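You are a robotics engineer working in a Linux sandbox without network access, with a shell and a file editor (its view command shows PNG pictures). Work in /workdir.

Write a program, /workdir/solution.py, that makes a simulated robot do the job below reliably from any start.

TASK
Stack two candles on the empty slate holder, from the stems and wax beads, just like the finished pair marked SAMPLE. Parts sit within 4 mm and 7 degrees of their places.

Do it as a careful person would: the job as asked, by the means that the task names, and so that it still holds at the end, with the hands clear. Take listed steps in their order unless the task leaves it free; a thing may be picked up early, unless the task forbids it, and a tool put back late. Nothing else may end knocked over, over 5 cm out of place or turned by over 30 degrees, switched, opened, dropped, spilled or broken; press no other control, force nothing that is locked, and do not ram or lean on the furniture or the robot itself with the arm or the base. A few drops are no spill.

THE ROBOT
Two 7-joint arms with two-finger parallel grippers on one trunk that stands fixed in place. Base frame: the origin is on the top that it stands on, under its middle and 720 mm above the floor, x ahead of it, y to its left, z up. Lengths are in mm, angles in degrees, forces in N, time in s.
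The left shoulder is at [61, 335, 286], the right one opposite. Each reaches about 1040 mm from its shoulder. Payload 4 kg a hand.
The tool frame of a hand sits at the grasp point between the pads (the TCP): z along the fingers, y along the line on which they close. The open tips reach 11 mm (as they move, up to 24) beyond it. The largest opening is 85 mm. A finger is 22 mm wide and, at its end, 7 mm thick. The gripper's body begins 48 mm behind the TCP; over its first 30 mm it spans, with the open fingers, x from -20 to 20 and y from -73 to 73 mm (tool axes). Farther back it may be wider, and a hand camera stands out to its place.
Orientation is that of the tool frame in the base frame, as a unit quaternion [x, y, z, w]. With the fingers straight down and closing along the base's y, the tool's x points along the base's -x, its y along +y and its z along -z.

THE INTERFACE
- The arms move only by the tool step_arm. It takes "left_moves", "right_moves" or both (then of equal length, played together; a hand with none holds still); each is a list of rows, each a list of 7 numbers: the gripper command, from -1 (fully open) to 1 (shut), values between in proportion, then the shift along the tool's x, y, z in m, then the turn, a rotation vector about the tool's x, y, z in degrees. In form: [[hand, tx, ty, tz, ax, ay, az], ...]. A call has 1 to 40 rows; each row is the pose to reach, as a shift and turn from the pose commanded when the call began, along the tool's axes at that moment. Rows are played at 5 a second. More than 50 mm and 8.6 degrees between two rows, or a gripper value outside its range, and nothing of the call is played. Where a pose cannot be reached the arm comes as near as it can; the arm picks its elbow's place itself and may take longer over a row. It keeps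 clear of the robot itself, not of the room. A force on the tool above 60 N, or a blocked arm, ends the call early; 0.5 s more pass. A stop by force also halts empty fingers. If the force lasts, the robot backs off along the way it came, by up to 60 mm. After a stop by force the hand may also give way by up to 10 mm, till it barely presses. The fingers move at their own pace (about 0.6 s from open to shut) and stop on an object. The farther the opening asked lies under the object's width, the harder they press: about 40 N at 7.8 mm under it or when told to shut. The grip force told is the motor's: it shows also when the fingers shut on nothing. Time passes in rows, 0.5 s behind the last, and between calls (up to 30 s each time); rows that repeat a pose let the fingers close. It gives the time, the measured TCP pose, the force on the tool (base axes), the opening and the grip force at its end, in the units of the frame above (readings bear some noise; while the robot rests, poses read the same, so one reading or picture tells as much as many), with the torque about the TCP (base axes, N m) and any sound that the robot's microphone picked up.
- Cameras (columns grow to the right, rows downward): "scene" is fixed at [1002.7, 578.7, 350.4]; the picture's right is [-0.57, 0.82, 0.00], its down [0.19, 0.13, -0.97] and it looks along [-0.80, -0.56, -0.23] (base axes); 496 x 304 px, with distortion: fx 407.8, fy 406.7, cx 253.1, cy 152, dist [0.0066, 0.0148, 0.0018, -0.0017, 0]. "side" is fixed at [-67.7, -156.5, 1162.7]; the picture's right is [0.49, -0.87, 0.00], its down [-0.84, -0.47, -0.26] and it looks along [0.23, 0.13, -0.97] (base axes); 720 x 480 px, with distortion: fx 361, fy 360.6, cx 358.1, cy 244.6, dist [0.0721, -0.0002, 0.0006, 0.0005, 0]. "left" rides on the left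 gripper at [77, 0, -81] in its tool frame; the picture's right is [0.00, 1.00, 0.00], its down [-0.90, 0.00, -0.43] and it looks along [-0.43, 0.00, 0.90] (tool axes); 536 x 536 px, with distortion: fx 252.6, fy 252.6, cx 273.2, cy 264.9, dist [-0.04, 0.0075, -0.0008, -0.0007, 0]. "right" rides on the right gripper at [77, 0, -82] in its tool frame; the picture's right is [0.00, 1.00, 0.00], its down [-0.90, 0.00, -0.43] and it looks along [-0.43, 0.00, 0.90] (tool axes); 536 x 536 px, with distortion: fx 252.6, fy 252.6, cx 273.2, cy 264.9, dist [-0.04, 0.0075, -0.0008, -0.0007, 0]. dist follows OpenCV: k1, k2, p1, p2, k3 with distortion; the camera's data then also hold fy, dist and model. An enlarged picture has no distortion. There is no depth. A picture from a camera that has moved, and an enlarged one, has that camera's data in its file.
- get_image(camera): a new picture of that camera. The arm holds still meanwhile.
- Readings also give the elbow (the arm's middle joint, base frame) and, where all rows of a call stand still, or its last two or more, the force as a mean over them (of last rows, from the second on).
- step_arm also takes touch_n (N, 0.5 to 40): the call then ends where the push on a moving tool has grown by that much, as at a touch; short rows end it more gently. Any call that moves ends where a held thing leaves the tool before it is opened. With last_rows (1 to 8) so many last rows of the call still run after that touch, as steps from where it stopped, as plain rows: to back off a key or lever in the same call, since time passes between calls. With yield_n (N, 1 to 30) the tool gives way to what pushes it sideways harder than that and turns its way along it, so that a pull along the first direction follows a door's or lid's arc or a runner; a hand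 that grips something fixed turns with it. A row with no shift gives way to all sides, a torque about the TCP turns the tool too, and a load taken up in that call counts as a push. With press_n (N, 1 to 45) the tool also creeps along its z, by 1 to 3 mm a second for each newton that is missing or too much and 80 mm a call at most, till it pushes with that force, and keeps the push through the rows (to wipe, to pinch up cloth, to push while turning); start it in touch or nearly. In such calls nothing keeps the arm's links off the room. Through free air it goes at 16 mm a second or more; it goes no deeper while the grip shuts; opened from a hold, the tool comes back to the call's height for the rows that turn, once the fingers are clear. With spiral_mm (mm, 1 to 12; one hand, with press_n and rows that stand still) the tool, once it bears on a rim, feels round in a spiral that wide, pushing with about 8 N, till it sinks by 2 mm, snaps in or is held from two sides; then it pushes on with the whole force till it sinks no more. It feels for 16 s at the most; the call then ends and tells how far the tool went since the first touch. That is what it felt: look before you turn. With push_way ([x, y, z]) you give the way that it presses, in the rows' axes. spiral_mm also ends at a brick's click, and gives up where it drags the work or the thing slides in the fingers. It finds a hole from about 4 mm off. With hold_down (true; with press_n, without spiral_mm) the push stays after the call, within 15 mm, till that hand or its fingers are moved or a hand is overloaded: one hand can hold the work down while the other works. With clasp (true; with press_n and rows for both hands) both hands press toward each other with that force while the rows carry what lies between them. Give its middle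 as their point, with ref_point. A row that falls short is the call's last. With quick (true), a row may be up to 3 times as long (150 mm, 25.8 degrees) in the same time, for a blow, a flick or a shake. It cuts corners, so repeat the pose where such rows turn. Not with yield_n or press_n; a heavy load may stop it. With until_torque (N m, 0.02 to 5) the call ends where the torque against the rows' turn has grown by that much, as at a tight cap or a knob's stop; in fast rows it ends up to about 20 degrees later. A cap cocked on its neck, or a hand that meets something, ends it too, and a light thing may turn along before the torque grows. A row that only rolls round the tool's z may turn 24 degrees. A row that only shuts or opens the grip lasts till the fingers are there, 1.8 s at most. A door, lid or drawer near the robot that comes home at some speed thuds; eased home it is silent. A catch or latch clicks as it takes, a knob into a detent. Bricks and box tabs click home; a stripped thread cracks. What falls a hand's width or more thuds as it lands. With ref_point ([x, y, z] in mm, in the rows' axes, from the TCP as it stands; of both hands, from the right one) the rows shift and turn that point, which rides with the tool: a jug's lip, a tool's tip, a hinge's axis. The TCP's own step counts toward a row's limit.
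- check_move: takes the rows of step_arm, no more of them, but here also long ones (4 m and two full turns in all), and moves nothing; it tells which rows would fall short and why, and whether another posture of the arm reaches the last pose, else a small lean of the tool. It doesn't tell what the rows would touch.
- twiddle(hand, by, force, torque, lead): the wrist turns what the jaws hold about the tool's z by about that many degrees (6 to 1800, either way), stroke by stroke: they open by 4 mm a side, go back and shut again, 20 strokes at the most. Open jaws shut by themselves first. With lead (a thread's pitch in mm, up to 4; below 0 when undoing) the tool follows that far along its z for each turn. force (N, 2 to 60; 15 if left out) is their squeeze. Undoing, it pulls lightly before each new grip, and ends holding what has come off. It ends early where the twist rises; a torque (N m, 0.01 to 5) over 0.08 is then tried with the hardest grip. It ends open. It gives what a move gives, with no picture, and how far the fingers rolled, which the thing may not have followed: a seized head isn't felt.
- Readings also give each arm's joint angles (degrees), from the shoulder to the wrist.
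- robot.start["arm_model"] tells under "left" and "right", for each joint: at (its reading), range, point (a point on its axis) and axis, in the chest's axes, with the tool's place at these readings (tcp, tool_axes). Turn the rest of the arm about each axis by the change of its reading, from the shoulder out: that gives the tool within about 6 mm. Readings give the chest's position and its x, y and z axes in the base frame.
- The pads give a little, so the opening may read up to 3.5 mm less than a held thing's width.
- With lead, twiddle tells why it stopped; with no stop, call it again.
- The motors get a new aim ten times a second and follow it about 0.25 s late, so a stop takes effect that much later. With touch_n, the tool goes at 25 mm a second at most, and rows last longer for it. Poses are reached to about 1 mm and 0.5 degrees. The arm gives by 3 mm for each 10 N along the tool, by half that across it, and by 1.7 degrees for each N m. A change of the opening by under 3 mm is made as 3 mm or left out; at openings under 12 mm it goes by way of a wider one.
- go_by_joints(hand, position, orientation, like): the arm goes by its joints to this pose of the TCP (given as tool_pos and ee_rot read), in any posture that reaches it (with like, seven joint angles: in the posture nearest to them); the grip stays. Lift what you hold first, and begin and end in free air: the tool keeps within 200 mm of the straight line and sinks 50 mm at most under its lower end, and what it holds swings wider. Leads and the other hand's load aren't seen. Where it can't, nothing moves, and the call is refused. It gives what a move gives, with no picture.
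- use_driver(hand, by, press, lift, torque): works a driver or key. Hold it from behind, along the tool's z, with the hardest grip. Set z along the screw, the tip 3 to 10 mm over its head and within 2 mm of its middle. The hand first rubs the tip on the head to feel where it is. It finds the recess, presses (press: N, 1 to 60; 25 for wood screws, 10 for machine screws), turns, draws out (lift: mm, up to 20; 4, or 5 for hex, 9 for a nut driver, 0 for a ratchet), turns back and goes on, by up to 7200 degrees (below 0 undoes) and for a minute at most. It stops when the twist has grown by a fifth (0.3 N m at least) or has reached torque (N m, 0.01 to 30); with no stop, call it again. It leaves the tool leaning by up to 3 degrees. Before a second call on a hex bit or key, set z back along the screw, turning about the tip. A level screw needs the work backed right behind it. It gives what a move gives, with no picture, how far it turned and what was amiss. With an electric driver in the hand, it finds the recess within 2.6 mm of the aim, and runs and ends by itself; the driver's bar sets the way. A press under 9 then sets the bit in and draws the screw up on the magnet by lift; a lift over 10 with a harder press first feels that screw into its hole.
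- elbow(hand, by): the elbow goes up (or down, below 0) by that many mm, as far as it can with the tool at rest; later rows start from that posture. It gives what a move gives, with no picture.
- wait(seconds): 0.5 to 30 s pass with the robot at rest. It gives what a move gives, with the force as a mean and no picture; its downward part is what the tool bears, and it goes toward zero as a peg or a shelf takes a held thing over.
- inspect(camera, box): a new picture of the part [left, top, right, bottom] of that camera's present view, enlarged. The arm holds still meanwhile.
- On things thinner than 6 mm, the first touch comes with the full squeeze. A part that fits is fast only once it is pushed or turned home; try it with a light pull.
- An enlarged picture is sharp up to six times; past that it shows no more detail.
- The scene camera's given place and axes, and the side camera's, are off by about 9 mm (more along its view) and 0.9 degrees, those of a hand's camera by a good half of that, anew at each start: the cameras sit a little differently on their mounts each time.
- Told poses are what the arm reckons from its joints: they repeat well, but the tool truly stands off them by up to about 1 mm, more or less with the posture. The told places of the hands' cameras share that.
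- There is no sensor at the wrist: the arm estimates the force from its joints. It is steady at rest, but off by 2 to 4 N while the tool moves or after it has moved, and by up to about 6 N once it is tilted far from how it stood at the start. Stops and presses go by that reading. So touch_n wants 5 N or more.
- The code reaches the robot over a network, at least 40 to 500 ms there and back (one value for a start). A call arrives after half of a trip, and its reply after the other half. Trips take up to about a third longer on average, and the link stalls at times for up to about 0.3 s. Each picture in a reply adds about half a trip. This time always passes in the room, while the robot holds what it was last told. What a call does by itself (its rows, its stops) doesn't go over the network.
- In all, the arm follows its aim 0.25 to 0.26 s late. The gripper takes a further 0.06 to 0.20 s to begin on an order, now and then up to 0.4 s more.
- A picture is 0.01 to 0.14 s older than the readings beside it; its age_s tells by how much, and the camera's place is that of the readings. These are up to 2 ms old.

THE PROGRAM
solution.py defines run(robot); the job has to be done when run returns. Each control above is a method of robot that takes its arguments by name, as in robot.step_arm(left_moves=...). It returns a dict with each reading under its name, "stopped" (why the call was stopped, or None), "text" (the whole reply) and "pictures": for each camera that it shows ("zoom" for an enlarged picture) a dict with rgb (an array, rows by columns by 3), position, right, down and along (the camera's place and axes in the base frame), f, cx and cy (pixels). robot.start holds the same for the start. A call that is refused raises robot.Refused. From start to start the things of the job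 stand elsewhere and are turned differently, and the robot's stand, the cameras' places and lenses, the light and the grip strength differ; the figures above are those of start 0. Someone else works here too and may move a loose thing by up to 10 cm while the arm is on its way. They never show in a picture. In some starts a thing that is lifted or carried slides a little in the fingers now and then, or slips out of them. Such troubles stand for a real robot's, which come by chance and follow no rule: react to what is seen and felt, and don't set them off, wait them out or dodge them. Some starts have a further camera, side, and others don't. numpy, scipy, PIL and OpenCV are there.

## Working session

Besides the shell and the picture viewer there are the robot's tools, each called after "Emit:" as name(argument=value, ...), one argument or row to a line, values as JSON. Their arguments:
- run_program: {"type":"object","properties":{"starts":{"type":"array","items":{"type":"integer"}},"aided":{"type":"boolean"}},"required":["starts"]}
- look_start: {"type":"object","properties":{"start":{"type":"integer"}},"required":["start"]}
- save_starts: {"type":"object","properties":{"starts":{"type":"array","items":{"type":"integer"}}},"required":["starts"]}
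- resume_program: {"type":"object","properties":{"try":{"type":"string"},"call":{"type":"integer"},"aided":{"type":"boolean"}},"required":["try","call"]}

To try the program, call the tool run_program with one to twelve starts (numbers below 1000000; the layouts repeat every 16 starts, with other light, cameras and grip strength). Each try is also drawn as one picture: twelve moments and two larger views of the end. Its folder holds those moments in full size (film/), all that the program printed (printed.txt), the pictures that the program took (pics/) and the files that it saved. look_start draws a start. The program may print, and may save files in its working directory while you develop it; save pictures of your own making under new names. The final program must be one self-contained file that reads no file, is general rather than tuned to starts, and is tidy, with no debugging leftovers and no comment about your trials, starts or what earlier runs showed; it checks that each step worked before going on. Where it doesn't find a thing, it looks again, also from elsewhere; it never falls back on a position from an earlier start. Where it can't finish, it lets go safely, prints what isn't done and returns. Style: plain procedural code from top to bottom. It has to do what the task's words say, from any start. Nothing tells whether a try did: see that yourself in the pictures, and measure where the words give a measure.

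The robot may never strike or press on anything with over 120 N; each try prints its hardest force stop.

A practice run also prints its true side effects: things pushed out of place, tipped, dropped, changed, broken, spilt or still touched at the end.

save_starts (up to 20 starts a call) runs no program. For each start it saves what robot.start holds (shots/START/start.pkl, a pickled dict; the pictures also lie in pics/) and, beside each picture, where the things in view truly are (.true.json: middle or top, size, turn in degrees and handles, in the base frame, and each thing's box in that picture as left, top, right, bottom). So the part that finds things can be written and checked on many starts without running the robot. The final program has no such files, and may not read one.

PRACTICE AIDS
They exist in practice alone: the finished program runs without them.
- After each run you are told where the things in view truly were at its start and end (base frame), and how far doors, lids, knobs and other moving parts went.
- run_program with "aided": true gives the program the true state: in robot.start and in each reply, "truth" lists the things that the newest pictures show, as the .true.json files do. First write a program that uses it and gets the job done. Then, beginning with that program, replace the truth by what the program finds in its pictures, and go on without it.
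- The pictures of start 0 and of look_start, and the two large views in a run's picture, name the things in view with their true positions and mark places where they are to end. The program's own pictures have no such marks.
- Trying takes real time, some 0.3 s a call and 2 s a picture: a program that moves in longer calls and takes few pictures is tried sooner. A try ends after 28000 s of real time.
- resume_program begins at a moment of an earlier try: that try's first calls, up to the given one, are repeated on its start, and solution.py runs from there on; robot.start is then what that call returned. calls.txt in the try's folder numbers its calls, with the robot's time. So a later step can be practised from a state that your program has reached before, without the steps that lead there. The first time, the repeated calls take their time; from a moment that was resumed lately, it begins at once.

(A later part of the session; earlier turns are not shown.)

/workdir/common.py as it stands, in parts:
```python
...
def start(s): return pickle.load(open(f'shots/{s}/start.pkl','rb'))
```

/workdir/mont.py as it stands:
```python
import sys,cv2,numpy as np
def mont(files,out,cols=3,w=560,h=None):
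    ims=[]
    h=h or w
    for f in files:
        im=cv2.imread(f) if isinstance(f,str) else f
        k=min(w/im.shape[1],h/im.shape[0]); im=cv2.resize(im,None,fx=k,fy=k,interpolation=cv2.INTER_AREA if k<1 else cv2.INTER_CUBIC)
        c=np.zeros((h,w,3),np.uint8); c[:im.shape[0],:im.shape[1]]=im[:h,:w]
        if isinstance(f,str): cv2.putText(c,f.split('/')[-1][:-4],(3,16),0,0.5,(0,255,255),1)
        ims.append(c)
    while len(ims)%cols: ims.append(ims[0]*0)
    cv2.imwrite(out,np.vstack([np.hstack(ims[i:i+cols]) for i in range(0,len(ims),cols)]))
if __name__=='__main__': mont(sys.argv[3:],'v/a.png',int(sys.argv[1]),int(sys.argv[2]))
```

View /workdir/v/a.png

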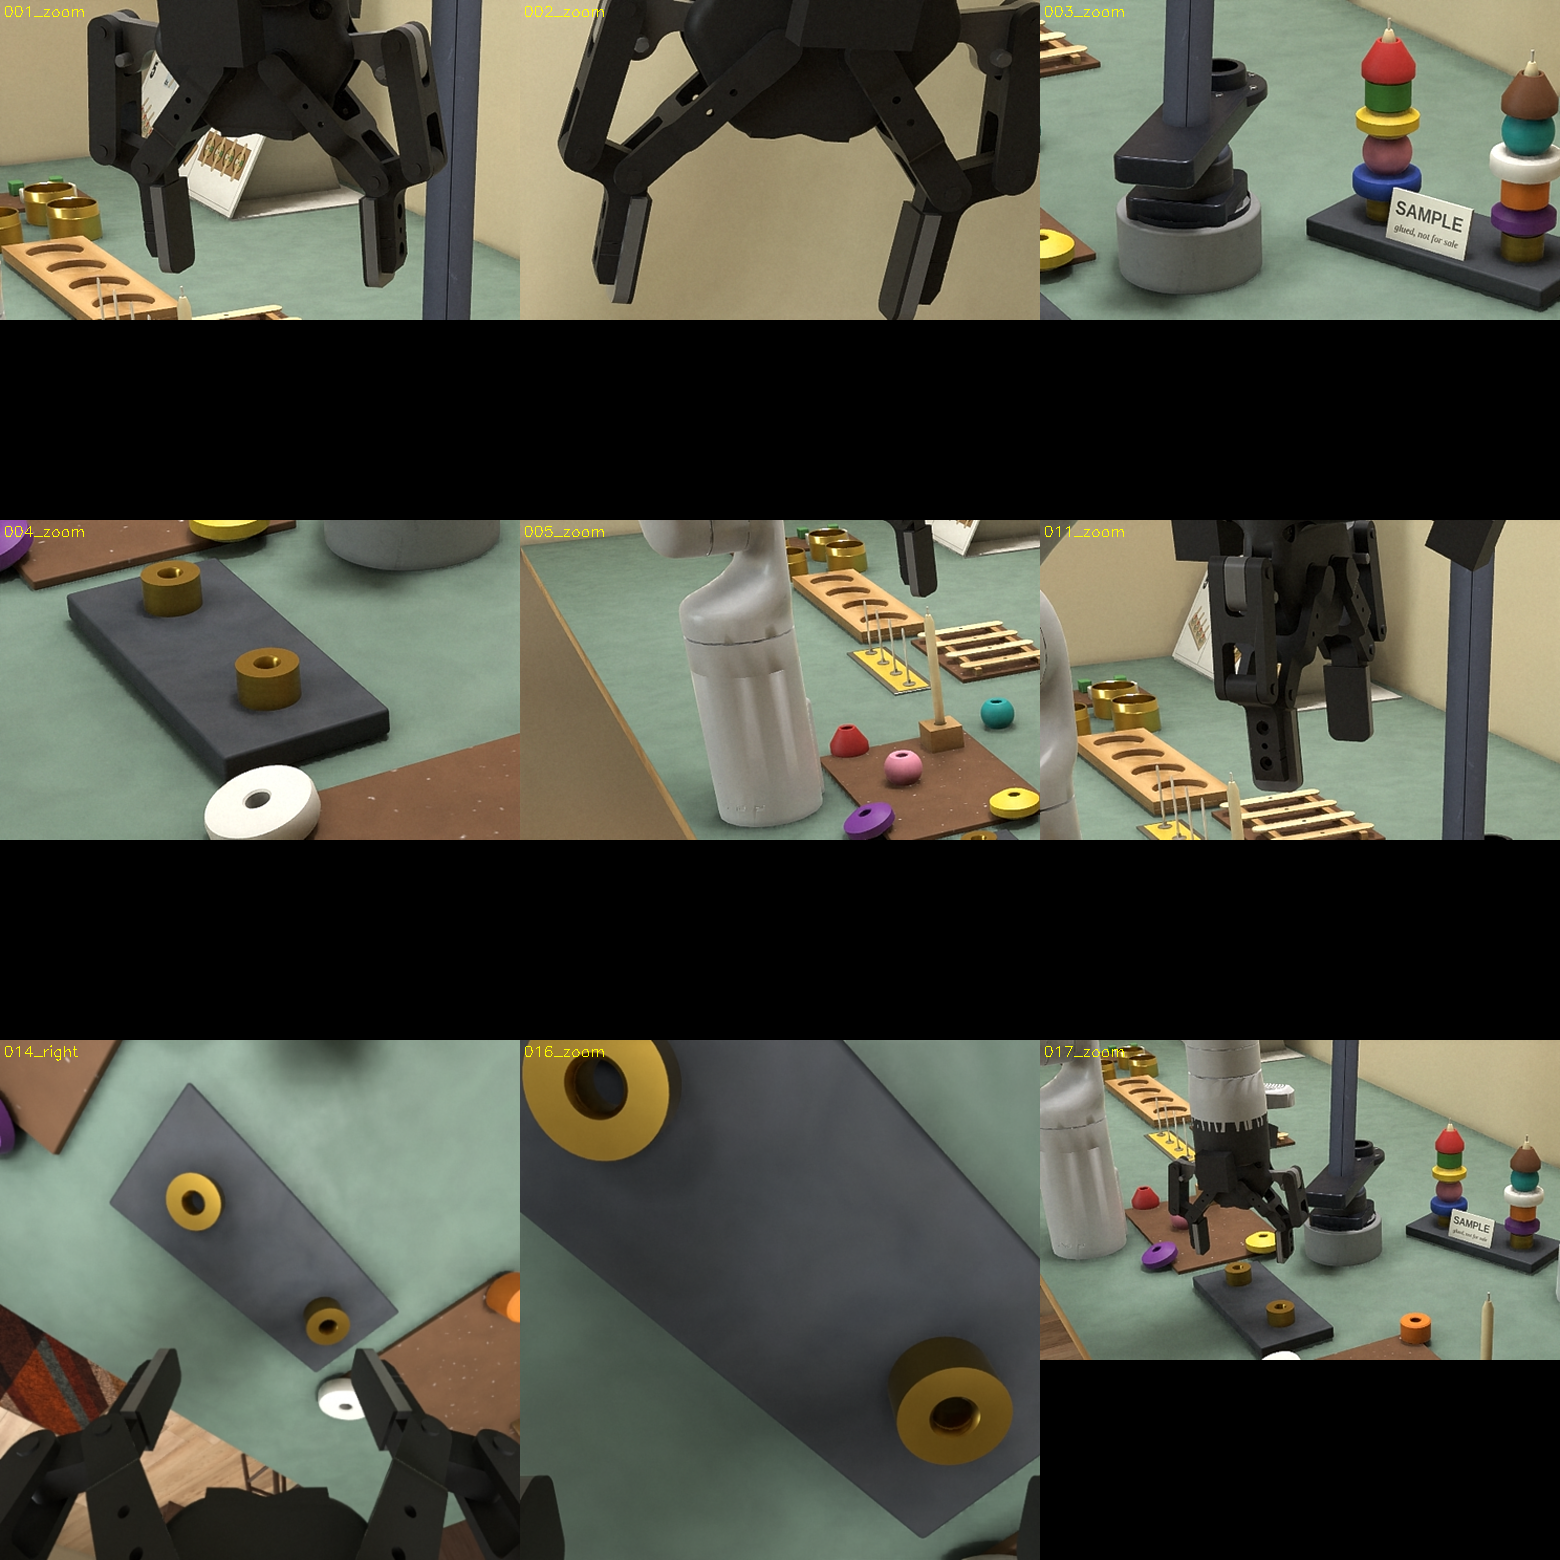

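```bash
cd /workdir && cat > dev.py <<'E'
import numpy as np, cv2, pickle
from scipy.spatial.transform import Rotation as Rot
def unit(v): v=np.asarray(v,float); return v/np.linalg.norm(v)
def pose(r,h): return np.array(r[h+'_tool_pos'],float), Rot.from_quat(r[h+'_ee_rot']).as_matrix()
CAM_P=np.array([77.,0,-81]); a=np.radians(25.55)
CAM_R=np.array([[0,1,0],[-np.cos(a),0,-np.sin(a)],[-np.sin(a),0,np.cos(a)]]).T
def look_pose(c,target,down):
    z=unit(np.array(target,float)-c); d=np.array(down,float); d=unit(d-z*(d@z)); Rc=np.c_[np.cross(d,z),d,z]
    R=Rc@CAM_R.T; return np.array(c,float)-R@CAM_P,R
def rows(p0,R0,p1,R1,g,step=40,ang=7):
    d=R0.T@(np.array(p1)-p0); w=Rot.from_matrix(R0.T@R1).as_rotvec(degrees=True)
    n=int(max(1,np.ceil(np.linalg.norm(d)/step),np.ceil(np.linalg.norm(w)/ang)))
    return [[g,*(d*i/n/1000),*(w*i/n)] for i in range(1,n+1)]
def grasp_R(az,tilt,cam_up=True):
    """tool points towards azimuth az, tilt from the vertical; camera on the upper side"""
    az,tilt=np.radians([az,tilt]); h=np.array([np.cos(az),np.sin(az),0]); u=np.array([0,0,1.])
    z=h*np.sin(tilt)-u*np.cos(tilt); x=h*np.cos(tilt)+u*np.sin(tilt)
    if not cam_up: x=-x
    return np.c_[x,np.cross(z,x),z]
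def skew(a): return np.array([[0,-a[2],a[1]],[a[2],0,-a[0]],[-a[1],a[0],0]])
def fk(m,chest,q):
    q=np.atleast_2d(q); n=len(q); R=np.tile(np.eye(3),(n,1,1)); t=np.tile(np.array(chest,float),(n,1)); P=[];A=[]
    for i in range(7):
        a=unit(m['axis'][i]); p=np.array(m['point'][i]); K=skew(a); th=np.radians(q[:,i]-m['at'][i])[:,None,None]
        P.append(R@p+t); A.append(R@a)
        Ri=np.eye(3)+np.sin(th)*K+(1-np.cos(th))*(K@K)
        t=t+np.einsum('nij,nj->ni',R,p-Ri@p); R=R@Ri
    return R@np.array(m['tcp'])+t, R@np.array(m['tool_axes']).T, np.stack(P,1), np.stack(A,1)
def project(c,X):
    X=np.atleast_2d(X)-c['position']; x=X@c['right']/(X@c['along']); y=X@c['down']/(X@c['along'])
    if 'dist' in c:
        k1,k2,p1,p2,k3=c['dist']; r=x*x+y*y; k=1+k1*r+k2*r*r+k3*r**3
        x,y=x*k+2*p1*x*y+p2*(r+2*x*x), y*k+p1*(r+2*y*y)+2*p2*x*y
    return np.c_[c['cx']+c['f']*x, c['cy']+c.get('fy',c['f'])*y]
def ray(c,uv):
    uv=np.atleast_2d(np.array(uv,float)); K=np.array([[c['f'],0,c['cx']],[0,c.get('fy',c['f']),c['cy']],[0,0,1]])
    xy=cv2.undistortPoints(uv[:,None],K,np.array(c.get('dist',[0]*5),float))[:,0]
    return np.c_[xy,np.ones(len(xy))]@np.array([c['right'],c['down'],c['along']])
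def loadcam(f):
    import json
    c=json.load(open(f+'.json')); c={k:(np.array(v) if isinstance(v,list) else v) for k,v in c.items()}; c['bgr']=cv2.imread(f+'.png'); c['rgb']=c['bgr'][...,::-1].copy(); return c
E
cat > solution.py <<'E'
import sys; sys.path.insert(0,'/workdir')
from dev import *
def run(robot):
    log=[]
    def go(h,p,R):
        try:
            r=robot.go_by_joints(hand=h,position=list(p),orientation=list(Rot.from_matrix(R).as_quat()))
        except robot.Refused as e:
            print('refused',h,p,e); return None
        print(h,np.round(p),r['time_s'],r[h+'_tool_pos'],r[h+'_joint angles'],r['stopped'],r['text'].split('time_s')[0]); log.append(r); return r
    def pic(h,tag):
        r=robot.get_image(camera=h); print('pic',tag); 
    go('right',[450,-100,300],grasp_R(180,0))
    go('left',*look_pose([450,230,370],[450,-100,370],[0,0,-1]))
    pic('left','side'); robot.inspect(camera='left',box=[150,130,400,380])
    r=robot.step_arm(right_moves=[[0,0,0,0,0,0,0]]*3); print(r['right_opening'])
    robot.inspect(camera='left',box=[150,130,400,380])
    go('right',[450,-100,300],grasp_R(90,0))
    robot.inspect(camera='left',box=[150,130,400,380])
    r=robot.step_arm(right_moves=[[-1,0,0,0,0,0,0]]*3); print(r['right_opening'])
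    robot.inspect(camera='left',box=[150,130,400,380])
    r=robot.step_arm(right_moves=[[1,0,0,0,0,0,0]]*4); print(r['right_opening'])
    robot.inspect(camera='left',box=[150,130,400,380])
    go('right',[450,-400,300],grasp_R(180,0))
    go('left',*look_pose([-30,520,420],[-30,0,420],[0,0,-1])); pic('left','mast')
    go('left',*look_pose([380,0,330],[0,0,330],[0,0,-1])); pic('left','mast')
    go('left',*look_pose([250,0,300],[0,0,50],[0,0,-1])); pic('left','mast')
    go('left',[450,400,300],grasp_R(180,0))
    go('right',*look_pose([-30,-560,320],[-30,0,220],[0,0,-1])); pic('right','mast')
    pickle.dump(log,open('log.pkl','wb'))
E
```

```text
(no output)
```

Emit:
run_program(
  starts=[4],
)

```text
start 4: the program ran to its end; ended at 37 s after 22 calls; force stops 0; side effects: none; picture: runs/004_start4/film.png
truly, at the start (base frame, mm): slate holder middle [184.0, -42.0, 17.0], turned 46.0 degrees; wax stem middle [-109.0, -233.0, 79.0], turned 135.0 degrees; wax stem middle [368.0, 248.0, 79.0], turned 133.0 degrees; blue wax bead middle [476.0, 237.0, 8.0], turned 23.0 degrees; pink wax bead middle [-13.0, -229.0, 20.0], turned 178.0 degrees; yellow wax bead middle [33.0, -97.0, 16.0], turned 141.0 degrees; green wax bead middle [278.0, 279.0, 11.0], turned 68.0 degrees; red wax bead middle [-72.0, -318.0, 19.0], turned 118.0 degrees; purple wax bead middle [94.0, -211.0, 14.0], turned 129.0 degrees; orange wax bead middle [210.0, 147.0, 17.0], turned -100.0 degrees; white wax bead middle [319.0, 31.0, 13.0], turned -65.0 degrees; teal wax bead middle [-190.0, -205.0, 14.0], turned -34.0 degrees; brown wax bead middle [406.0, 289.0, 15.0], turned -32.0 degrees; right bead board middle [337.0, 161.0, 15.0], turned 43.0 degrees
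truly, at the end (base frame, mm): slate holder middle [184.0, -42.0, 17.0], turned 46.0 degrees; wax stem middle [-109.0, -233.0, 79.0], turned 135.0 degrees; wax stem middle [368.0, 248.0, 79.0], turned 133.0 degrees; blue wax bead middle [476.0, 237.0, 8.0], turned 23.0 degrees; pink wax bead middle [-13.0, -229.0, 20.0], turned 178.0 degrees; yellow wax bead middle [33.0, -97.0, 16.0], turned 141.0 degrees; green wax bead middle [278.0, 279.0, 11.0], turned 68.0 degrees; red wax bead middle [-72.0, -318.0, 19.0], turned 118.0 degrees; purple wax bead middle [94.0, -211.0, 14.0], turned 129.0 degrees; orange wax bead middle [210.0, 147.0, 17.0], turned -100.0 degrees; white wax bead middle [319.0, 31.0, 13.0], turned -65.0 degrees; teal wax bead middle [-190.0, -205.0, 14.0], turned -34.0 degrees; brown wax bead middle [406.0, 289.0, 15.0], turned -32.0 degrees; right bead board middle [337.0, 161.0, 15.0], turned 43.0 degrees
right [ 450 -100  300] 2.2 [450.4, -100.1, 299.8] [19.0, 21.7, -16.7, 81.8, 6.1, 77.6, 144.1] None 
refused left [450.         123.71105964 335.46507338] it found no way there; nothing moved
pic side
42.7
right [ 450 -100  300] 8.9 [450.1, -100.1, 300.2] [48.6, 21.3, 26.8, 83.2, -9.6, 78.0, 68.7] None 
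85.0
0.0
right [ 450 -400  300] 17.7 [449.6, -400.1, 299.4] [116.1, -45.1, 80.7, 94.8, 44.4, 93.1, 144.0] None 
refused left [-30.         413.71105964 385.46507338] it found no way there; nothing moved
pic mast
refused left [273.71105964   0.         295.46507338] it found no way there; nothing moved
pic mast
left [199.   0. 200.] 32.7 [199.5, 0.1, 200.4] [13.4, 62.7, -45.5, 84.9, -13.9, 90.8, 128.6] None 
pic mast
left [450 400 300] 36.9 [449.9, 400.2, 299.7] [-57.3, 51.7, -103.6, 91.5, 50.7, 99.8, 137.4] None 
refused right [ -30.         -461.43715293  267.31826523] it found no way there; nothing moved
pic mast
```

```bash
cd /workdir && cat >> dev.py <<'E'
def ik(m,chest,p,R,seeds,it=40):
    q=np.array(seeds,float); rg=np.array(m['range'])
    for _ in range(it):
        t,Rt,P,A=fk(m,chest,q)
        e=np.c_[(p-t)/300,Rot.from_matrix(R@Rt.transpose(0,2,1)).as_rotvec()]
        J=np.concatenate([np.cross(A,(t[:,None]-P)/300),A],2).transpose(0,2,1)
        dq=np.einsum('nji,nj->ni',J,np.linalg.solve(J@J.transpose(0,2,1)+1e-3*np.eye(6),e[...,None])[...,0])
        dq*=np.minimum(1,0.5/(np.abs(dq).max(1,keepdims=True)+1e-9))
        q=q+np.degrees(dq); q=np.clip((q+180)%360-180,rg[:,0]+1,rg[:,1]-1)
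    return q[np.linalg.norm(e,axis=1)<2e-3]
E
python3 - <<'E'
from dev import *; from common import *
S=start(4); log=pickle.load(open('runs/004_start4/log.pkl','rb'))
for r in log:
    for h in ('left','right'):
        t,R,P,A=fk(S['arm_model'][h],S['chest position'],r[h+'_joint angles']); p,R0=pose(r,h)
        print(h,np.round(t[0]-p,1),np.round(Rot.from_matrix(R[0]@R0.T).as_rotvec(degrees=True),2),np.round(P[0,3]-r[h+'_elbow'],1))
for h in ('left','right'):
    t,R,P,A=fk(S['arm_model'][h],S['chest position'],np.zeros(7)); print(h,np.round(t,1),np.round(R,3),np.round(P,1),np.round(A,3))
for s in range(16):
    S=start(s)
    for h in ('left','right'):
        p,R=pose(S,h); c=S['pictures'][h]; Rc=R.T@np.array([c['right'],c['down'],c['along']]).T
        if s<5: print(s,h,np.round(R.T@(c['position']-p),1),np.round(Rc[:,2],4),c['f'],c['cx'],c['cy'],c['dist'],c['rgb'].shape,c['model'])
    print(s,[(k,c['rgb'].shape[:2],c['f'],c['model']) for k,c in S['pictures'].items()])
E
python3 mont.py 2 600 runs/004_start4/pics/01[5-9]_left.png runs/004_start4/pics/02*t.png; ls runs/004_start4/pics/*.png
```

```text
left [ 0.1 -0.4  0. ] [-0.03 -0.07  0.06] [-0.3  0.1  0. ]
right [0.3 0.5 0.2] [ 0.01 -0.1   0.01] [ 0.3 -0.3  0.3]
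left [ 0.2 -0.5 -0.1] [-0.03 -0.07 -0.06] [-0.3  0.1  0. ]
right [ 0.  -0.2 -0.5] [-0.04 -0.05  0.05] [ 0.5  0.5 -0.5]
left [ 0.1 -0.4 -0.1] [-0.03 -0.07 -0.06] [-0.3  0.1  0. ]
right [0.1 0.  0.1] [ 0.06 -0.02  0.08] [-0.  -0.1  0.1]
left [-0.3 -0.3  0.2] [ 0.03  0.02 -0.01] [ 0.6 -0.3 -0.4]
right [ 0.1  0.  -0.2] [ 0.06 -0.02 -0.02] [-0.  -0.1  0.1]
left [ 0.1  0.3 -0.2] [-0.04  0.1   0.07] [ 0.2 -0.3 -0.6]
right [ 0.5 -0.1  0.1] [ 0.1  -0.07 -0.09] [-0.  -0.1  0.1]
left [[  60.2  328.6 1330.3]] [[[-1. -0.  0.]
  [ 0. -1.  0.]
  [ 0.  0.  1.]]] [[[  60.1  329.9  157.4]
  [  60.1  335.3  285.7]
  [  60.2  341.7  496.1]
  [  60.2  335.3  706.5]
  [  60.2  328.9  914.9]
  [  60.2  328.7 1020.8]
  [  60.2  328.6 1188.2]]] [[[ 0.  0. -1.]
  [ 0.  1.  0.]
  [ 0.  0.  1.]
  [ 0.  1.  0.]
  [ 0. -0.  1.]
  [ 0.  1. -0.]
  [ 0.  0.  1.]]]
right [[  60.1 -328.9 1330.3]] [[[-1.  0.  0.]
  [-0. -1.  0.]
  [ 0.  0.  1.]]] [[[  60.1 -330.1  157.4]
  [  60.1 -335.5  285.7]
  [  60.  -341.8  496.1]
  [  60.1 -335.5  706.5]
  [  60.1 -329.1  914.9]
  [  60.  -328.9 1020.8]
  [  60.1 -328.8 1188.3]]] [[[ 0.  0.  1.]
  [ 0.  1.  0.]
  [-0.  0. -1.]
  [-0.  1.  0.]
  [ 0.  0. -1.]
  [ 0.  1.  0.]
  [-0. -0. -1.]]]
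0 left [ 76.7  -0.5 -80.6] [-0.4313  0.      0.9022] 252.6 273.2 264.9 [-0.04    0.0075 -0.0008 -0.0007  0.    ] (536, 536, 3) radial
0 right [ 76.1  -0.2 -80.8] [-4.300e-01  2.000e-04  9.029e-01] 252.6 273.2 264.9 [-0.04    0.0075 -0.0008 -0.0007  0.    ] (536, 536, 3) radial
0 [('scene', (304, 496), 407.8, 'radial'), ('right', (536, 536), 252.6, 'radial'), ('left', (536, 536), 252.6, 'radial'), ('side', (480, 720), 361.0, 'radial')]
1 left [ 77.   -0.5 -80.5] [-4.291e-01 -5.000e-04  9.032e-01] 252.6 273.2 264.9 [-0.04    0.0075 -0.0008 -0.0007  0.    ] (536, 536, 3) radial
1 right [ 76.1  -0.2 -80.9] [-4.280e-01  1.000e-04  9.038e-01] 252.6 273.2 264.9 [-0.04    0.0075 -0.0008 -0.0007  0.    ] (536, 536, 3) radial
1 [('scene', (304, 496), 407.8, 'radial'), ('right', (536, 536), 252.6, 'radial'), ('left', (536, 536), 252.6, 'radial'), ('side', (480, 720), 362.8, 'radial')]
2 left [ 77.   -0.7 -80.6] [-4.318e-01 -6.000e-04  9.019e-01] 252.6 273.2 264.9 [-0.04    0.0075 -0.0008 -0.0007  0.    ] (536, 536, 3) radial
2 right [ 76.   -0.3 -81.1] [-4.311e-01  1.000e-04  9.023e-01] 252.6 273.2 264.9 [-0.04    0.0075 -0.0008 -0.0007  0.    ] (536, 536, 3) radial
2 [('scene', (304, 496), 342.6, 'radial'), ('right', (536, 536), 252.6, 'radial'), ('left', (536, 536), 252.6, 'radial'), ('side', (480, 720), 571.6, 'radial')]
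3 left [ 77.   -0.4 -80.9] [-0.4289 -0.0012  0.9034] 252.6 273.2 264.9 [-0.04    0.0075 -0.0008 -0.0007  0.    ] (536, 536, 3) radial
3 right [ 75.9  -0.3 -80.9] [-0.429  -0.0011  0.9034] 252.6 273.2 264.9 [-0.04    0.0075 -0.0008 -0.0007  0.    ] (536, 536, 3) radial
3 [('scene', (304, 496), 389.5, 'radial'), ('right', (536, 536), 252.6, 'radial'), ('left', (536, 536), 252.6, 'radial'), ('side', (480, 720), 487.1, 'radial')]
4 left [ 76.8  -0.8 -80.5] [-0.43   -0.0014  0.9027] 252.6 273.2 264.9 [-0.04    0.0075 -0.0008 -0.0007  0.    ] (536, 536, 3) radial
4 right [ 76.   -0.7 -80.9] [-4.288e-01 -5.000e-04  9.035e-01] 252.6 273.2 264.9 [-0.04    0.0075 -0.0008 -0.0007  0.    ] (536, 536, 3) radial
4 [('scene', (304, 496), 407.8, 'radial'), ('right', (536, 536), 252.6, 'radial'), ('left', (536, 536), 252.6, 'radial'), ('side', (480, 720), 589.4, 'radial')]
5 [('scene', (304, 496), 366.0, 'radial'), ('right', (536, 536), 252.6, 'radial'), ('left', (536, 536), 252.6, 'radial'), ('side', (480, 720), 591.1, 'radial')]
6 [('scene', (304, 496), 407.8, 'radial'), ('right', (536, 536), 252.6, 'radial'), ('left', (536, 536), 252.6, 'radial'), ('side', (480, 720), 644.2, 'radial')]
7 [('scene', (304, 496), 398.1, 'radial'), ('right', (536, 536), 252.6, 'radial'), ('left', (536, 536), 252.6, 'radial'), ('side', (480, 720), 410.5, 'radial')]
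8 [('scene', (304, 496), 391.3, 'radial'), ('right', (536, 536), 252.6, 'radial'), ('left', (536, 536), 252.6, 'radial'), ('side', (480, 720), 410.9, 'radial')]
9 [('scene', (304, 496), 396.0, 'radial'), ('right', (536, 536), 252.6, 'radial'), ('left', (536, 536), 252.6, 'radial'), ('side', (480, 720), 644.2, 'radial')]
10 [('scene', (304, 496), 407.8, 'radial'), ('right', (536, 536), 252.6, 'radial'), ('left', (536, 536), 252.6, 'radial'), ('side', (480, 720), 644.2, 'radial')]
11 [('scene', (304, 496), 345.3, 'radial'), ('right', (536, 536), 252.6, 'radial'), ('left', (536, 536), 252.6, 'radial'), ('side', (480, 720), 544.4, 'radial')]
12 [('scene', (304, 496), 407.8, 'radial'), ('right', (536, 536), 252.6, 'radial'), ('left', (536, 536), 252.6, 'radial'), ('side', (480, 720), 586.6, 'radial')]
13 [('scene', (304, 496), 350.2, 'radial'), ('right', (536, 536), 252.6, 'radial'), ('left', (536, 536), 252.6, 'radial'), ('side', (480, 720), 409.2, 'radial')]
14 [('scene', (304, 496), 336.2, 'radial'), ('right', (536, 536), 252.6, 'radial'), ('left', (536, 536), 252.6, 'radial'), ('side', (480, 720), 644.2, 'radial')]
15 [('scene', (304, 496), 394.7, 'radial'), ('right', (536, 536), 252.6, 'radial'), ('left', (536, 536), 252.6, 'radial'), ('side', (480, 720), 608.6, 'radial')]
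runs/004_start4/pics/000_left.png
runs/004_start4/pics/000_right.png
runs/004_start4/pics/000_scene.png
runs/004_start4/pics/000_side.png
runs/004_start4/pics/003_left.png
runs/004_start4/pics/004_zoom.png
runs/004_start4/pics/006_zoom.png
runs/004_start4/pics/009_zoom.png
runs/004_start4/pics/011_zoom.png
runs/004_start4/pics/013_zoom.png
runs/004_start4/pics/017_left.png
runs/004_start4/pics/019_left.png
runs/004_start4/pics/022_left.png
runs/004_start4/pics/025_right.png
```

View /workdir/v/a.png

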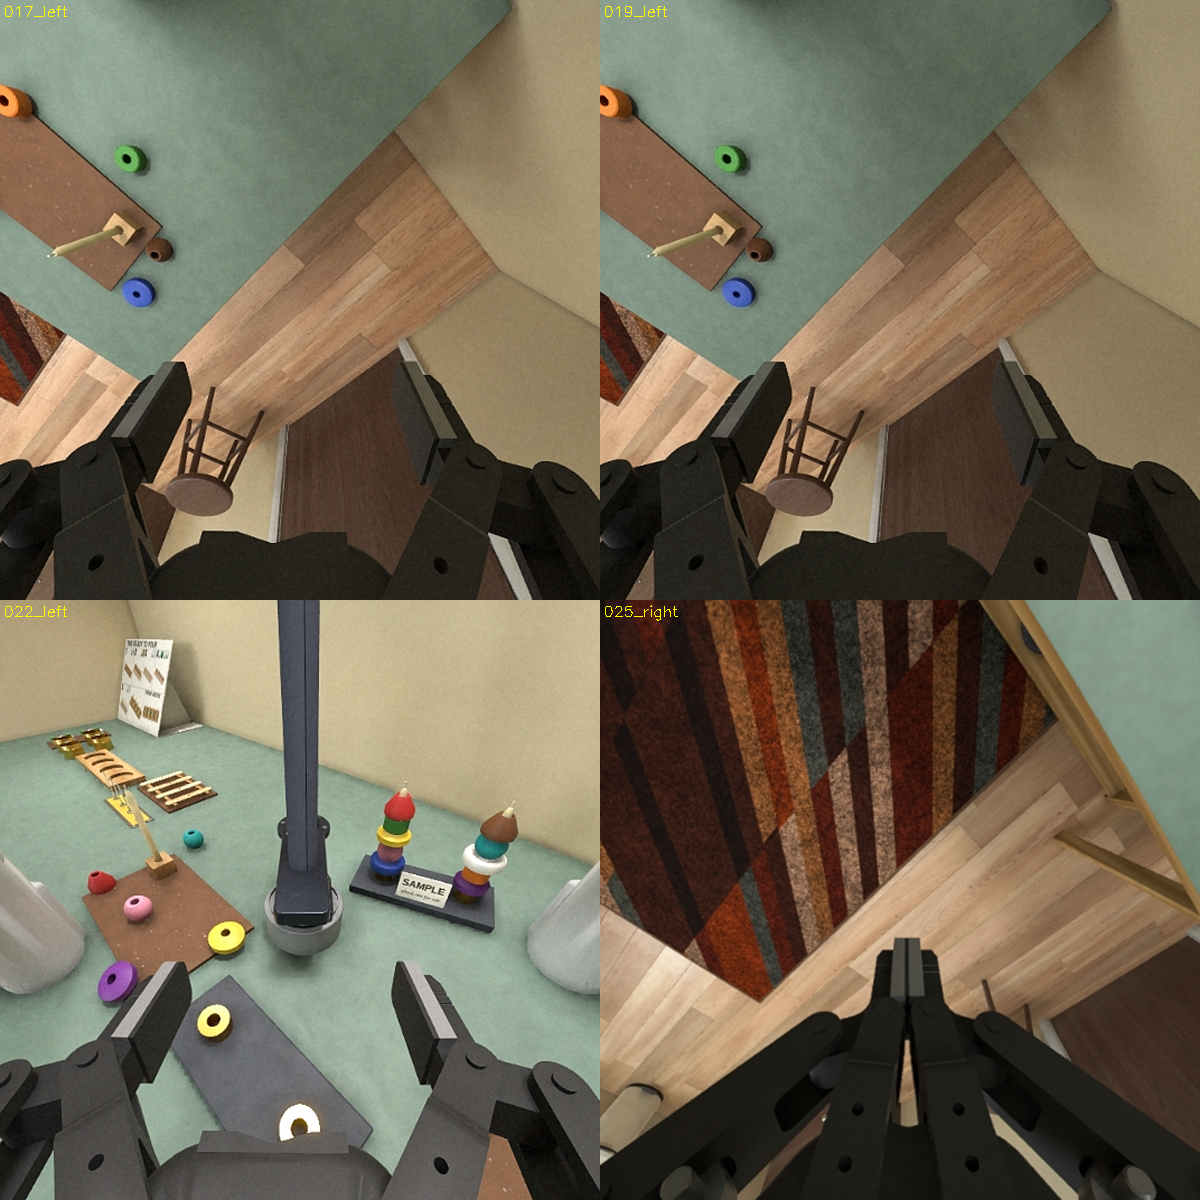

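```bash
cd /workdir && cat > solution.py <<'E'
import sys; sys.path.insert(0,'/workdir')
from dev import *
def run(robot):
    S=robot.start; st={'r':S}; rng=np.random.default_rng(0); log=[]
    def go(h,p,R):
        m=S['arm_model'][h]; q0=np.array(st['r'][h+'_joint angles'])
        Q=ik(m,S['chest position'],np.array(p,float),R,q0+rng.normal(size=(200,7))*50)
        if not len(Q): print('no ik',p); return
        t,_,P,_=fk(m,S['chest position'],Q); Q=Q[P[:,3,2]>400]
        q=Q[np.argmin(np.abs(Q-q0).sum(1))]
        n=int(np.ceil(np.abs(q-q0).max()/60))
        for i in range(1,n+1):
            qi=q0+(q-q0)*i/n; t,Rt,_,_=fk(m,S['chest position'],qi)
            try:
                r=robot.go_by_joints(hand=h,position=list(t[0]),orientation=list(Rot.from_matrix(Rt[0]).as_quat()),like=list(qi))
            except robot.Refused as e:
                print('refused',h,np.round(t),e); continue
            st['r']=r
            print(h,np.round(t[0]),r['time_s'],r[h+'_tool_pos'],np.round(np.array(r[h+'_joint angles'])-qi,1),r['stopped'],r['text'].split('time_s')[0])
        return st['r']
    sc=S['pictures']['scene']
    def zoom(tag):
        p,R=pose(st['r'],'right'); u,v=project(sc,p-R[:,2]*100)[0]
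        r=robot.inspect(camera='scene',box=[int(u-110),int(v-110),int(u+110),int(v+110)]); log.append((tag,st['r'],r))
    p=np.array([520,120,250.]); y=unit(sc['position']-(p+[0,0,70])); z=unit(np.array([0,0,-1])+y*y[2]); R=np.c_[np.cross(y,z),y,z]
    go('right',p,R); zoom('y')
    st['r']=robot.step_arm(right_moves=[[0,0,0,0,0,0,0]]*3)
    R2=np.c_[y,np.cross(z,y),z]
    go('right',p,R2); zoom('x half')
    st['r']=robot.step_arm(right_moves=[[-1,0,0,0,0,0,0]]*3); zoom('x open')
    st['r']=robot.step_arm(right_moves=[[0.77,0,0,0,0,0,0]]*4); zoom('x 10')
    go('right',[450,-400,300],grasp_R(180,0))
    go('left',*look_pose([150,250,620],[-60,0,400],[0,0,-1])); robot.get_image(camera='left')
    go('left',*look_pose([-20,170,300],[-20,0,150],[0,0,-1])); robot.get_image(camera='left')
    go('left',[450,400,300],grasp_R(180,0))
    go('right',*look_pose([-150,-330,450],[-80,0,280],[0,0,-1])); robot.get_image(camera='right')
    go('right',*look_pose([-200,-200,330],[-30,-250,80],[0,0,-1])); robot.get_image(camera='right')
    pickle.dump(log,open('log.pkl','wb'))
E
```

```text
(no output)
```

Emit:
run_program(
  starts=[4],
)

```text
start 4: the program crashed; ended at 5 s after 3 calls; force stops 0; side effects: none; picture: runs/005_start4/film.png
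truly, at the start (base frame, mm): slate holder middle [184.0, -42.0, 17.0], turned 46.0 degrees; wax stem middle [-109.0, -233.0, 79.0], turned 135.0 degrees; wax stem middle [368.0, 248.0, 79.0], turned 133.0 degrees; blue wax bead middle [476.0, 237.0, 8.0], turned 23.0 degrees; pink wax bead middle [-13.0, -229.0, 20.0], turned 178.0 degrees; yellow wax bead middle [33.0, -97.0, 16.0], turned 141.0 degrees; green wax bead middle [278.0, 279.0, 11.0], turned 68.0 degrees; red wax bead middle [-72.0, -318.0, 19.0], turned 118.0 degrees; purple wax bead middle [94.0, -211.0, 14.0], turned 129.0 degrees; orange wax bead middle [210.0, 147.0, 17.0], turned -100.0 degrees; white wax bead middle [319.0, 31.0, 13.0], turned -65.0 degrees; teal wax bead middle [-190.0, -205.0, 14.0], turned -34.0 degrees; brown wax bead middle [406.0, 289.0, 15.0], turned -32.0 degrees; right bead board middle [337.0, 161.0, 15.0], turned 43.0 degrees
truly, at the end (base frame, mm): slate holder middle [184.0, -42.0, 17.0], turned 46.0 degrees; wax stem middle [-109.0, -233.0, 79.0], turned 135.0 degrees; wax stem middle [368.0, 248.0, 79.0], turned 133.0 degrees; blue wax bead middle [476.0, 237.0, 8.0], turned 23.0 degrees; pink wax bead middle [-13.0, -229.0, 20.0], turned 178.0 degrees; yellow wax bead middle [33.0, -97.0, 16.0], turned 141.0 degrees; green wax bead middle [278.0, 279.0, 11.0], turned 68.0 degrees; red wax bead middle [-72.0, -318.0, 19.0], turned 118.0 degrees; purple wax bead middle [94.0, -211.0, 14.0], turned 129.0 degrees; orange wax bead middle [210.0, 147.0, 17.0], turned -100.0 degrees; white wax bead middle [319.0, 31.0, 13.0], turned -65.0 degrees; teal wax bead middle [-190.0, -205.0, 14.0], turned -34.0 degrees; brown wax bead middle [406.0, 289.0, 15.0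], turned -32.0 degrees; right bead board middle [337.0, 161.0, 15.0], turned 43.0 degrees
right [447.  89. 282.] 2.5 [447.5, 89.0, 282.0] [ 0.8  0.1  1.7 -0.2 -1.2  0.3  1.1] None 
right [520. 120. 250.] 4.9 [519.5, 119.8, 249.5] [ 0.5 -0.   1.1  0.1 -1.  -0.1  0.9] None 
Traceback (most recent call last):
  File "solution.py", line 26, in run
    go('right',p,R); zoom('y')
                     ~~~~^^^^^
  File "solution.py", line 24, in zoom
    r=robot.inspect(camera='scene',box=[int(u-110),int(v-110),int(u+110),int(v+110)]); log.append((tag,st['r'],r))
Refused: -42 is not a number from 0 to 304
```

```bash
cd /workdir && sed -i 's/u,v=project(sc,p-R\[:,2\]\*100)\[0\]/u,v=project(sc,p-R[:,2]*100)[0]; v=max(v,110)/; s/p=np.array(\[520,120,250.\])/p=np.array([560,80,170.])/' solution.py
```

```text
(no output)
```

Emit:
run_program(
  starts=[4],
)

```text
start 4: the program ran to its end; ended at 58 s after 25 calls; force stops 0; side effects: none; picture: runs/006_start4/film.png
truly, at the start (base frame, mm): slate holder middle [184.0, -42.0, 17.0], turned 46.0 degrees; wax stem middle [-109.0, -233.0, 79.0], turned 135.0 degrees; wax stem middle [368.0, 248.0, 79.0], turned 133.0 degrees; blue wax bead middle [476.0, 237.0, 8.0], turned 23.0 degrees; pink wax bead middle [-13.0, -229.0, 20.0], turned 178.0 degrees; yellow wax bead middle [33.0, -97.0, 16.0], turned 141.0 degrees; green wax bead middle [278.0, 279.0, 11.0], turned 68.0 degrees; red wax bead middle [-72.0, -318.0, 19.0], turned 118.0 degrees; purple wax bead middle [94.0, -211.0, 14.0], turned 129.0 degrees; orange wax bead middle [210.0, 147.0, 17.0], turned -100.0 degrees; white wax bead middle [319.0, 31.0, 13.0], turned -65.0 degrees; teal wax bead middle [-190.0, -205.0, 14.0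], turned -34.0 degrees; brown wax bead middle [406.0, 289.0, 15.0], turned -32.0 degrees; right bead board middle [337.0, 161.0, 15.0], turned 43.0 degrees
truly, at the end (base frame, mm): slate holder middle [184.0, -42.0, 17.0], turned 46.0 degrees; wax stem middle [-109.0, -233.0, 79.0], turned 135.0 degrees; wax stem middle [368.0, 248.0, 79.0], turned 133.0 degrees; blue wax bead middle [476.0, 237.0, 8.0], turned 23.0 degrees; pink wax bead middle [-13.0, -229.0, 20.0], turned 178.0 degrees; yellow wax bead middle [33.0, -97.0, 16.0], turned 141.0 degrees; green wax bead middle [278.0, 279.0, 11.0], turned 68.0 degrees; red wax bead middle [-72.0, -318.0, 19.0], turned 118.0 degrees; purple wax bead middle [94.0, -211.0, 14.0], turned 129.0 degrees; orange wax bead middle [210.0, 147.0, 17.0], turned -100.0 degrees; white wax bead middle [319.0, 31.0, 13.0], turned -65.0 degrees; teal wax bead middle [-190.0, -205.0, 14.0], turned -34.0 degrees; brown wax bead middle [406.0, 289.0, 15.0], turned -32.0 degrees; left bead board middle [-21.0, -205.0, 15.0], turned 45.0 degrees; sticky-footed wick middle [-284.0, -354.0, 37.0], turned 135.0 degrees; drilled craft stick middle [-366.0, -267.0, 15.0], turned 45.0 degrees
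right [560.  80. 170.] 3.5 [560.4, 79.6, 169.3] [ 1.   0.1  1.8  0.1 -2.3 -0.1  2.2] None 
right [560.  80. 170.] 8.4 [560.4, 79.8, 170.6] [-0.9 -0.1 -1.2  0.1  0.8 -0.2 -0.3] None 
right [560.  80. 170.] 11.5 [559.7, 80.2, 170.1] [ 0.5  0.   0.5  0.1  0.2 -0.  -0.3] None 
right [ 588. -111.  212.] 19.1 [587.5, -111.4, 212.2] [ 0.8 -0.1  1.   0.3 -0.5 -0.4  0.6] None 
right [ 544. -279.  256.] 22.5 [544.5, -279.2, 256.1] [ 0.7 -0.   1.   0.1 -0.5  0.   0.4] None 
right [ 450. -400.  300.] 25.9 [450.3, -400.5, 299.6] [ 1.5  0.1  2.   0.1 -0.7  0.   0.7] None 
left [ 67. 534. 407.] 29.2 [67.0, 534.3, 407.1] [ 0.4  0.7  1.1 -0.  -0.3 -0.4  0.9] None 
left [106. 197. 532.] 40.1 [105.9, 192.2, 529.4] [  58.7 -108.7  -77.3    0.4  -96.3  -20.   160.9] None 
no ik [-20.         113.14958359 203.78134196]
left [234. 280. 364.] 43.5 [235.1, 280.0, 364.3] [-0.4  0.7  0.7 -0.1 -0.4  0.   1.1] None 
left [450. 400. 300.] 46.6 [450.1, 400.1, 299.8] [ 0.1  0.1  0.3 -0.1 -0.1 -0.  -0. ] None 
right [ 158. -583.  254.] 49.3 [157.8, -582.4, 254.0] [ 2.3 -0.   3.   0.3 -0.6 -0.4  0.8] None 
right [ -94. -465.  288.] 52.0 [-94.5, -464.3, 288.5] [ 3.   0.2  4.   0.2 -0.4 -0.6  1.3] None 
right [-134. -252.  371.] 54.6 [-133.6, -251.6, 371.5] [ 3.9  0.2  5.2  0.3  0.  -1.7  2.2] None 
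right [-168. -210.  223.] 58.1 [-168.7, -209.1, 222.9] [ 1.2  1.6  3.2 -0.  -1.   0.6  2.4] None
```

```bash
cd /workdir && ls runs/006_start4/pics/*.png | tr '\n' ' '; python3 - <<'E'
from dev import *; from mont import mont
log=pickle.load(open('runs/006_start4/log.pkl','rb'))
ims=[]
for tag,r,z in log:
    c=z['pictures']['zoom']; p,R=pose(r,'right'); print(tag,r['right_opening'],c['rgb'].shape)
    a=np.arange(-120,120,0.25); b=np.arange(-250,40,0.25); A,B=np.meshgrid(a,b)
    ax=R[:,0] if tag=='y' else R[:,1]
    X=p+A.reshape(-1,1)*ax+B.reshape(-1,1)*R[:,2]
    uv=project(c,X).reshape(*A.shape,2).astype(np.float32)
    im=cv2.remap(c['rgb'][...,::-1].copy(),uv[...,0],uv[...,1],cv2.INTER_CUBIC)
    im=(255*(im/255.)**0.6).astype(np.uint8)
    for x in range(-120,120,20):
        cv2.line(im,((x+120)*4,0),((x+120)*4,2000),(0,200,255),1); cv2.putText(im,str(x),((x+120)*4+2,1150),0,0.7,(0,0,255),2)
    for y in range(-240,40,20):
        cv2.line(im,(0,(y+250)*4),(2000,(y+250)*4),(0,200,255),1); cv2.putText(im,str(y),(2,(y+250)*4-2),0,0.7,(0,0,255),2)
    ims.append(im)
mont(ims,'v/a.png',2,800,966)
E
```

```text
runs/006_start4/pics/000_left.png runs/006_start4/pics/000_right.png runs/006_start4/pics/000_scene.png runs/006_start4/pics/000_side.png runs/006_start4/pics/002_zoom.png runs/006_start4/pics/008_zoom.png runs/006_start4/pics/010_zoom.png runs/006_start4/pics/012_zoom.png runs/006_start4/pics/021_left.png runs/006_start4/pics/022_left.png runs/006_start4/pics/030_right.png runs/006_start4/pics/033_right.png y 85.0 (305, 496, 3)
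x half 42.7 (305, 496, 3)
x open 85.0 (305, 496, 3)
x 10 9.1 (305, 496, 3)
```

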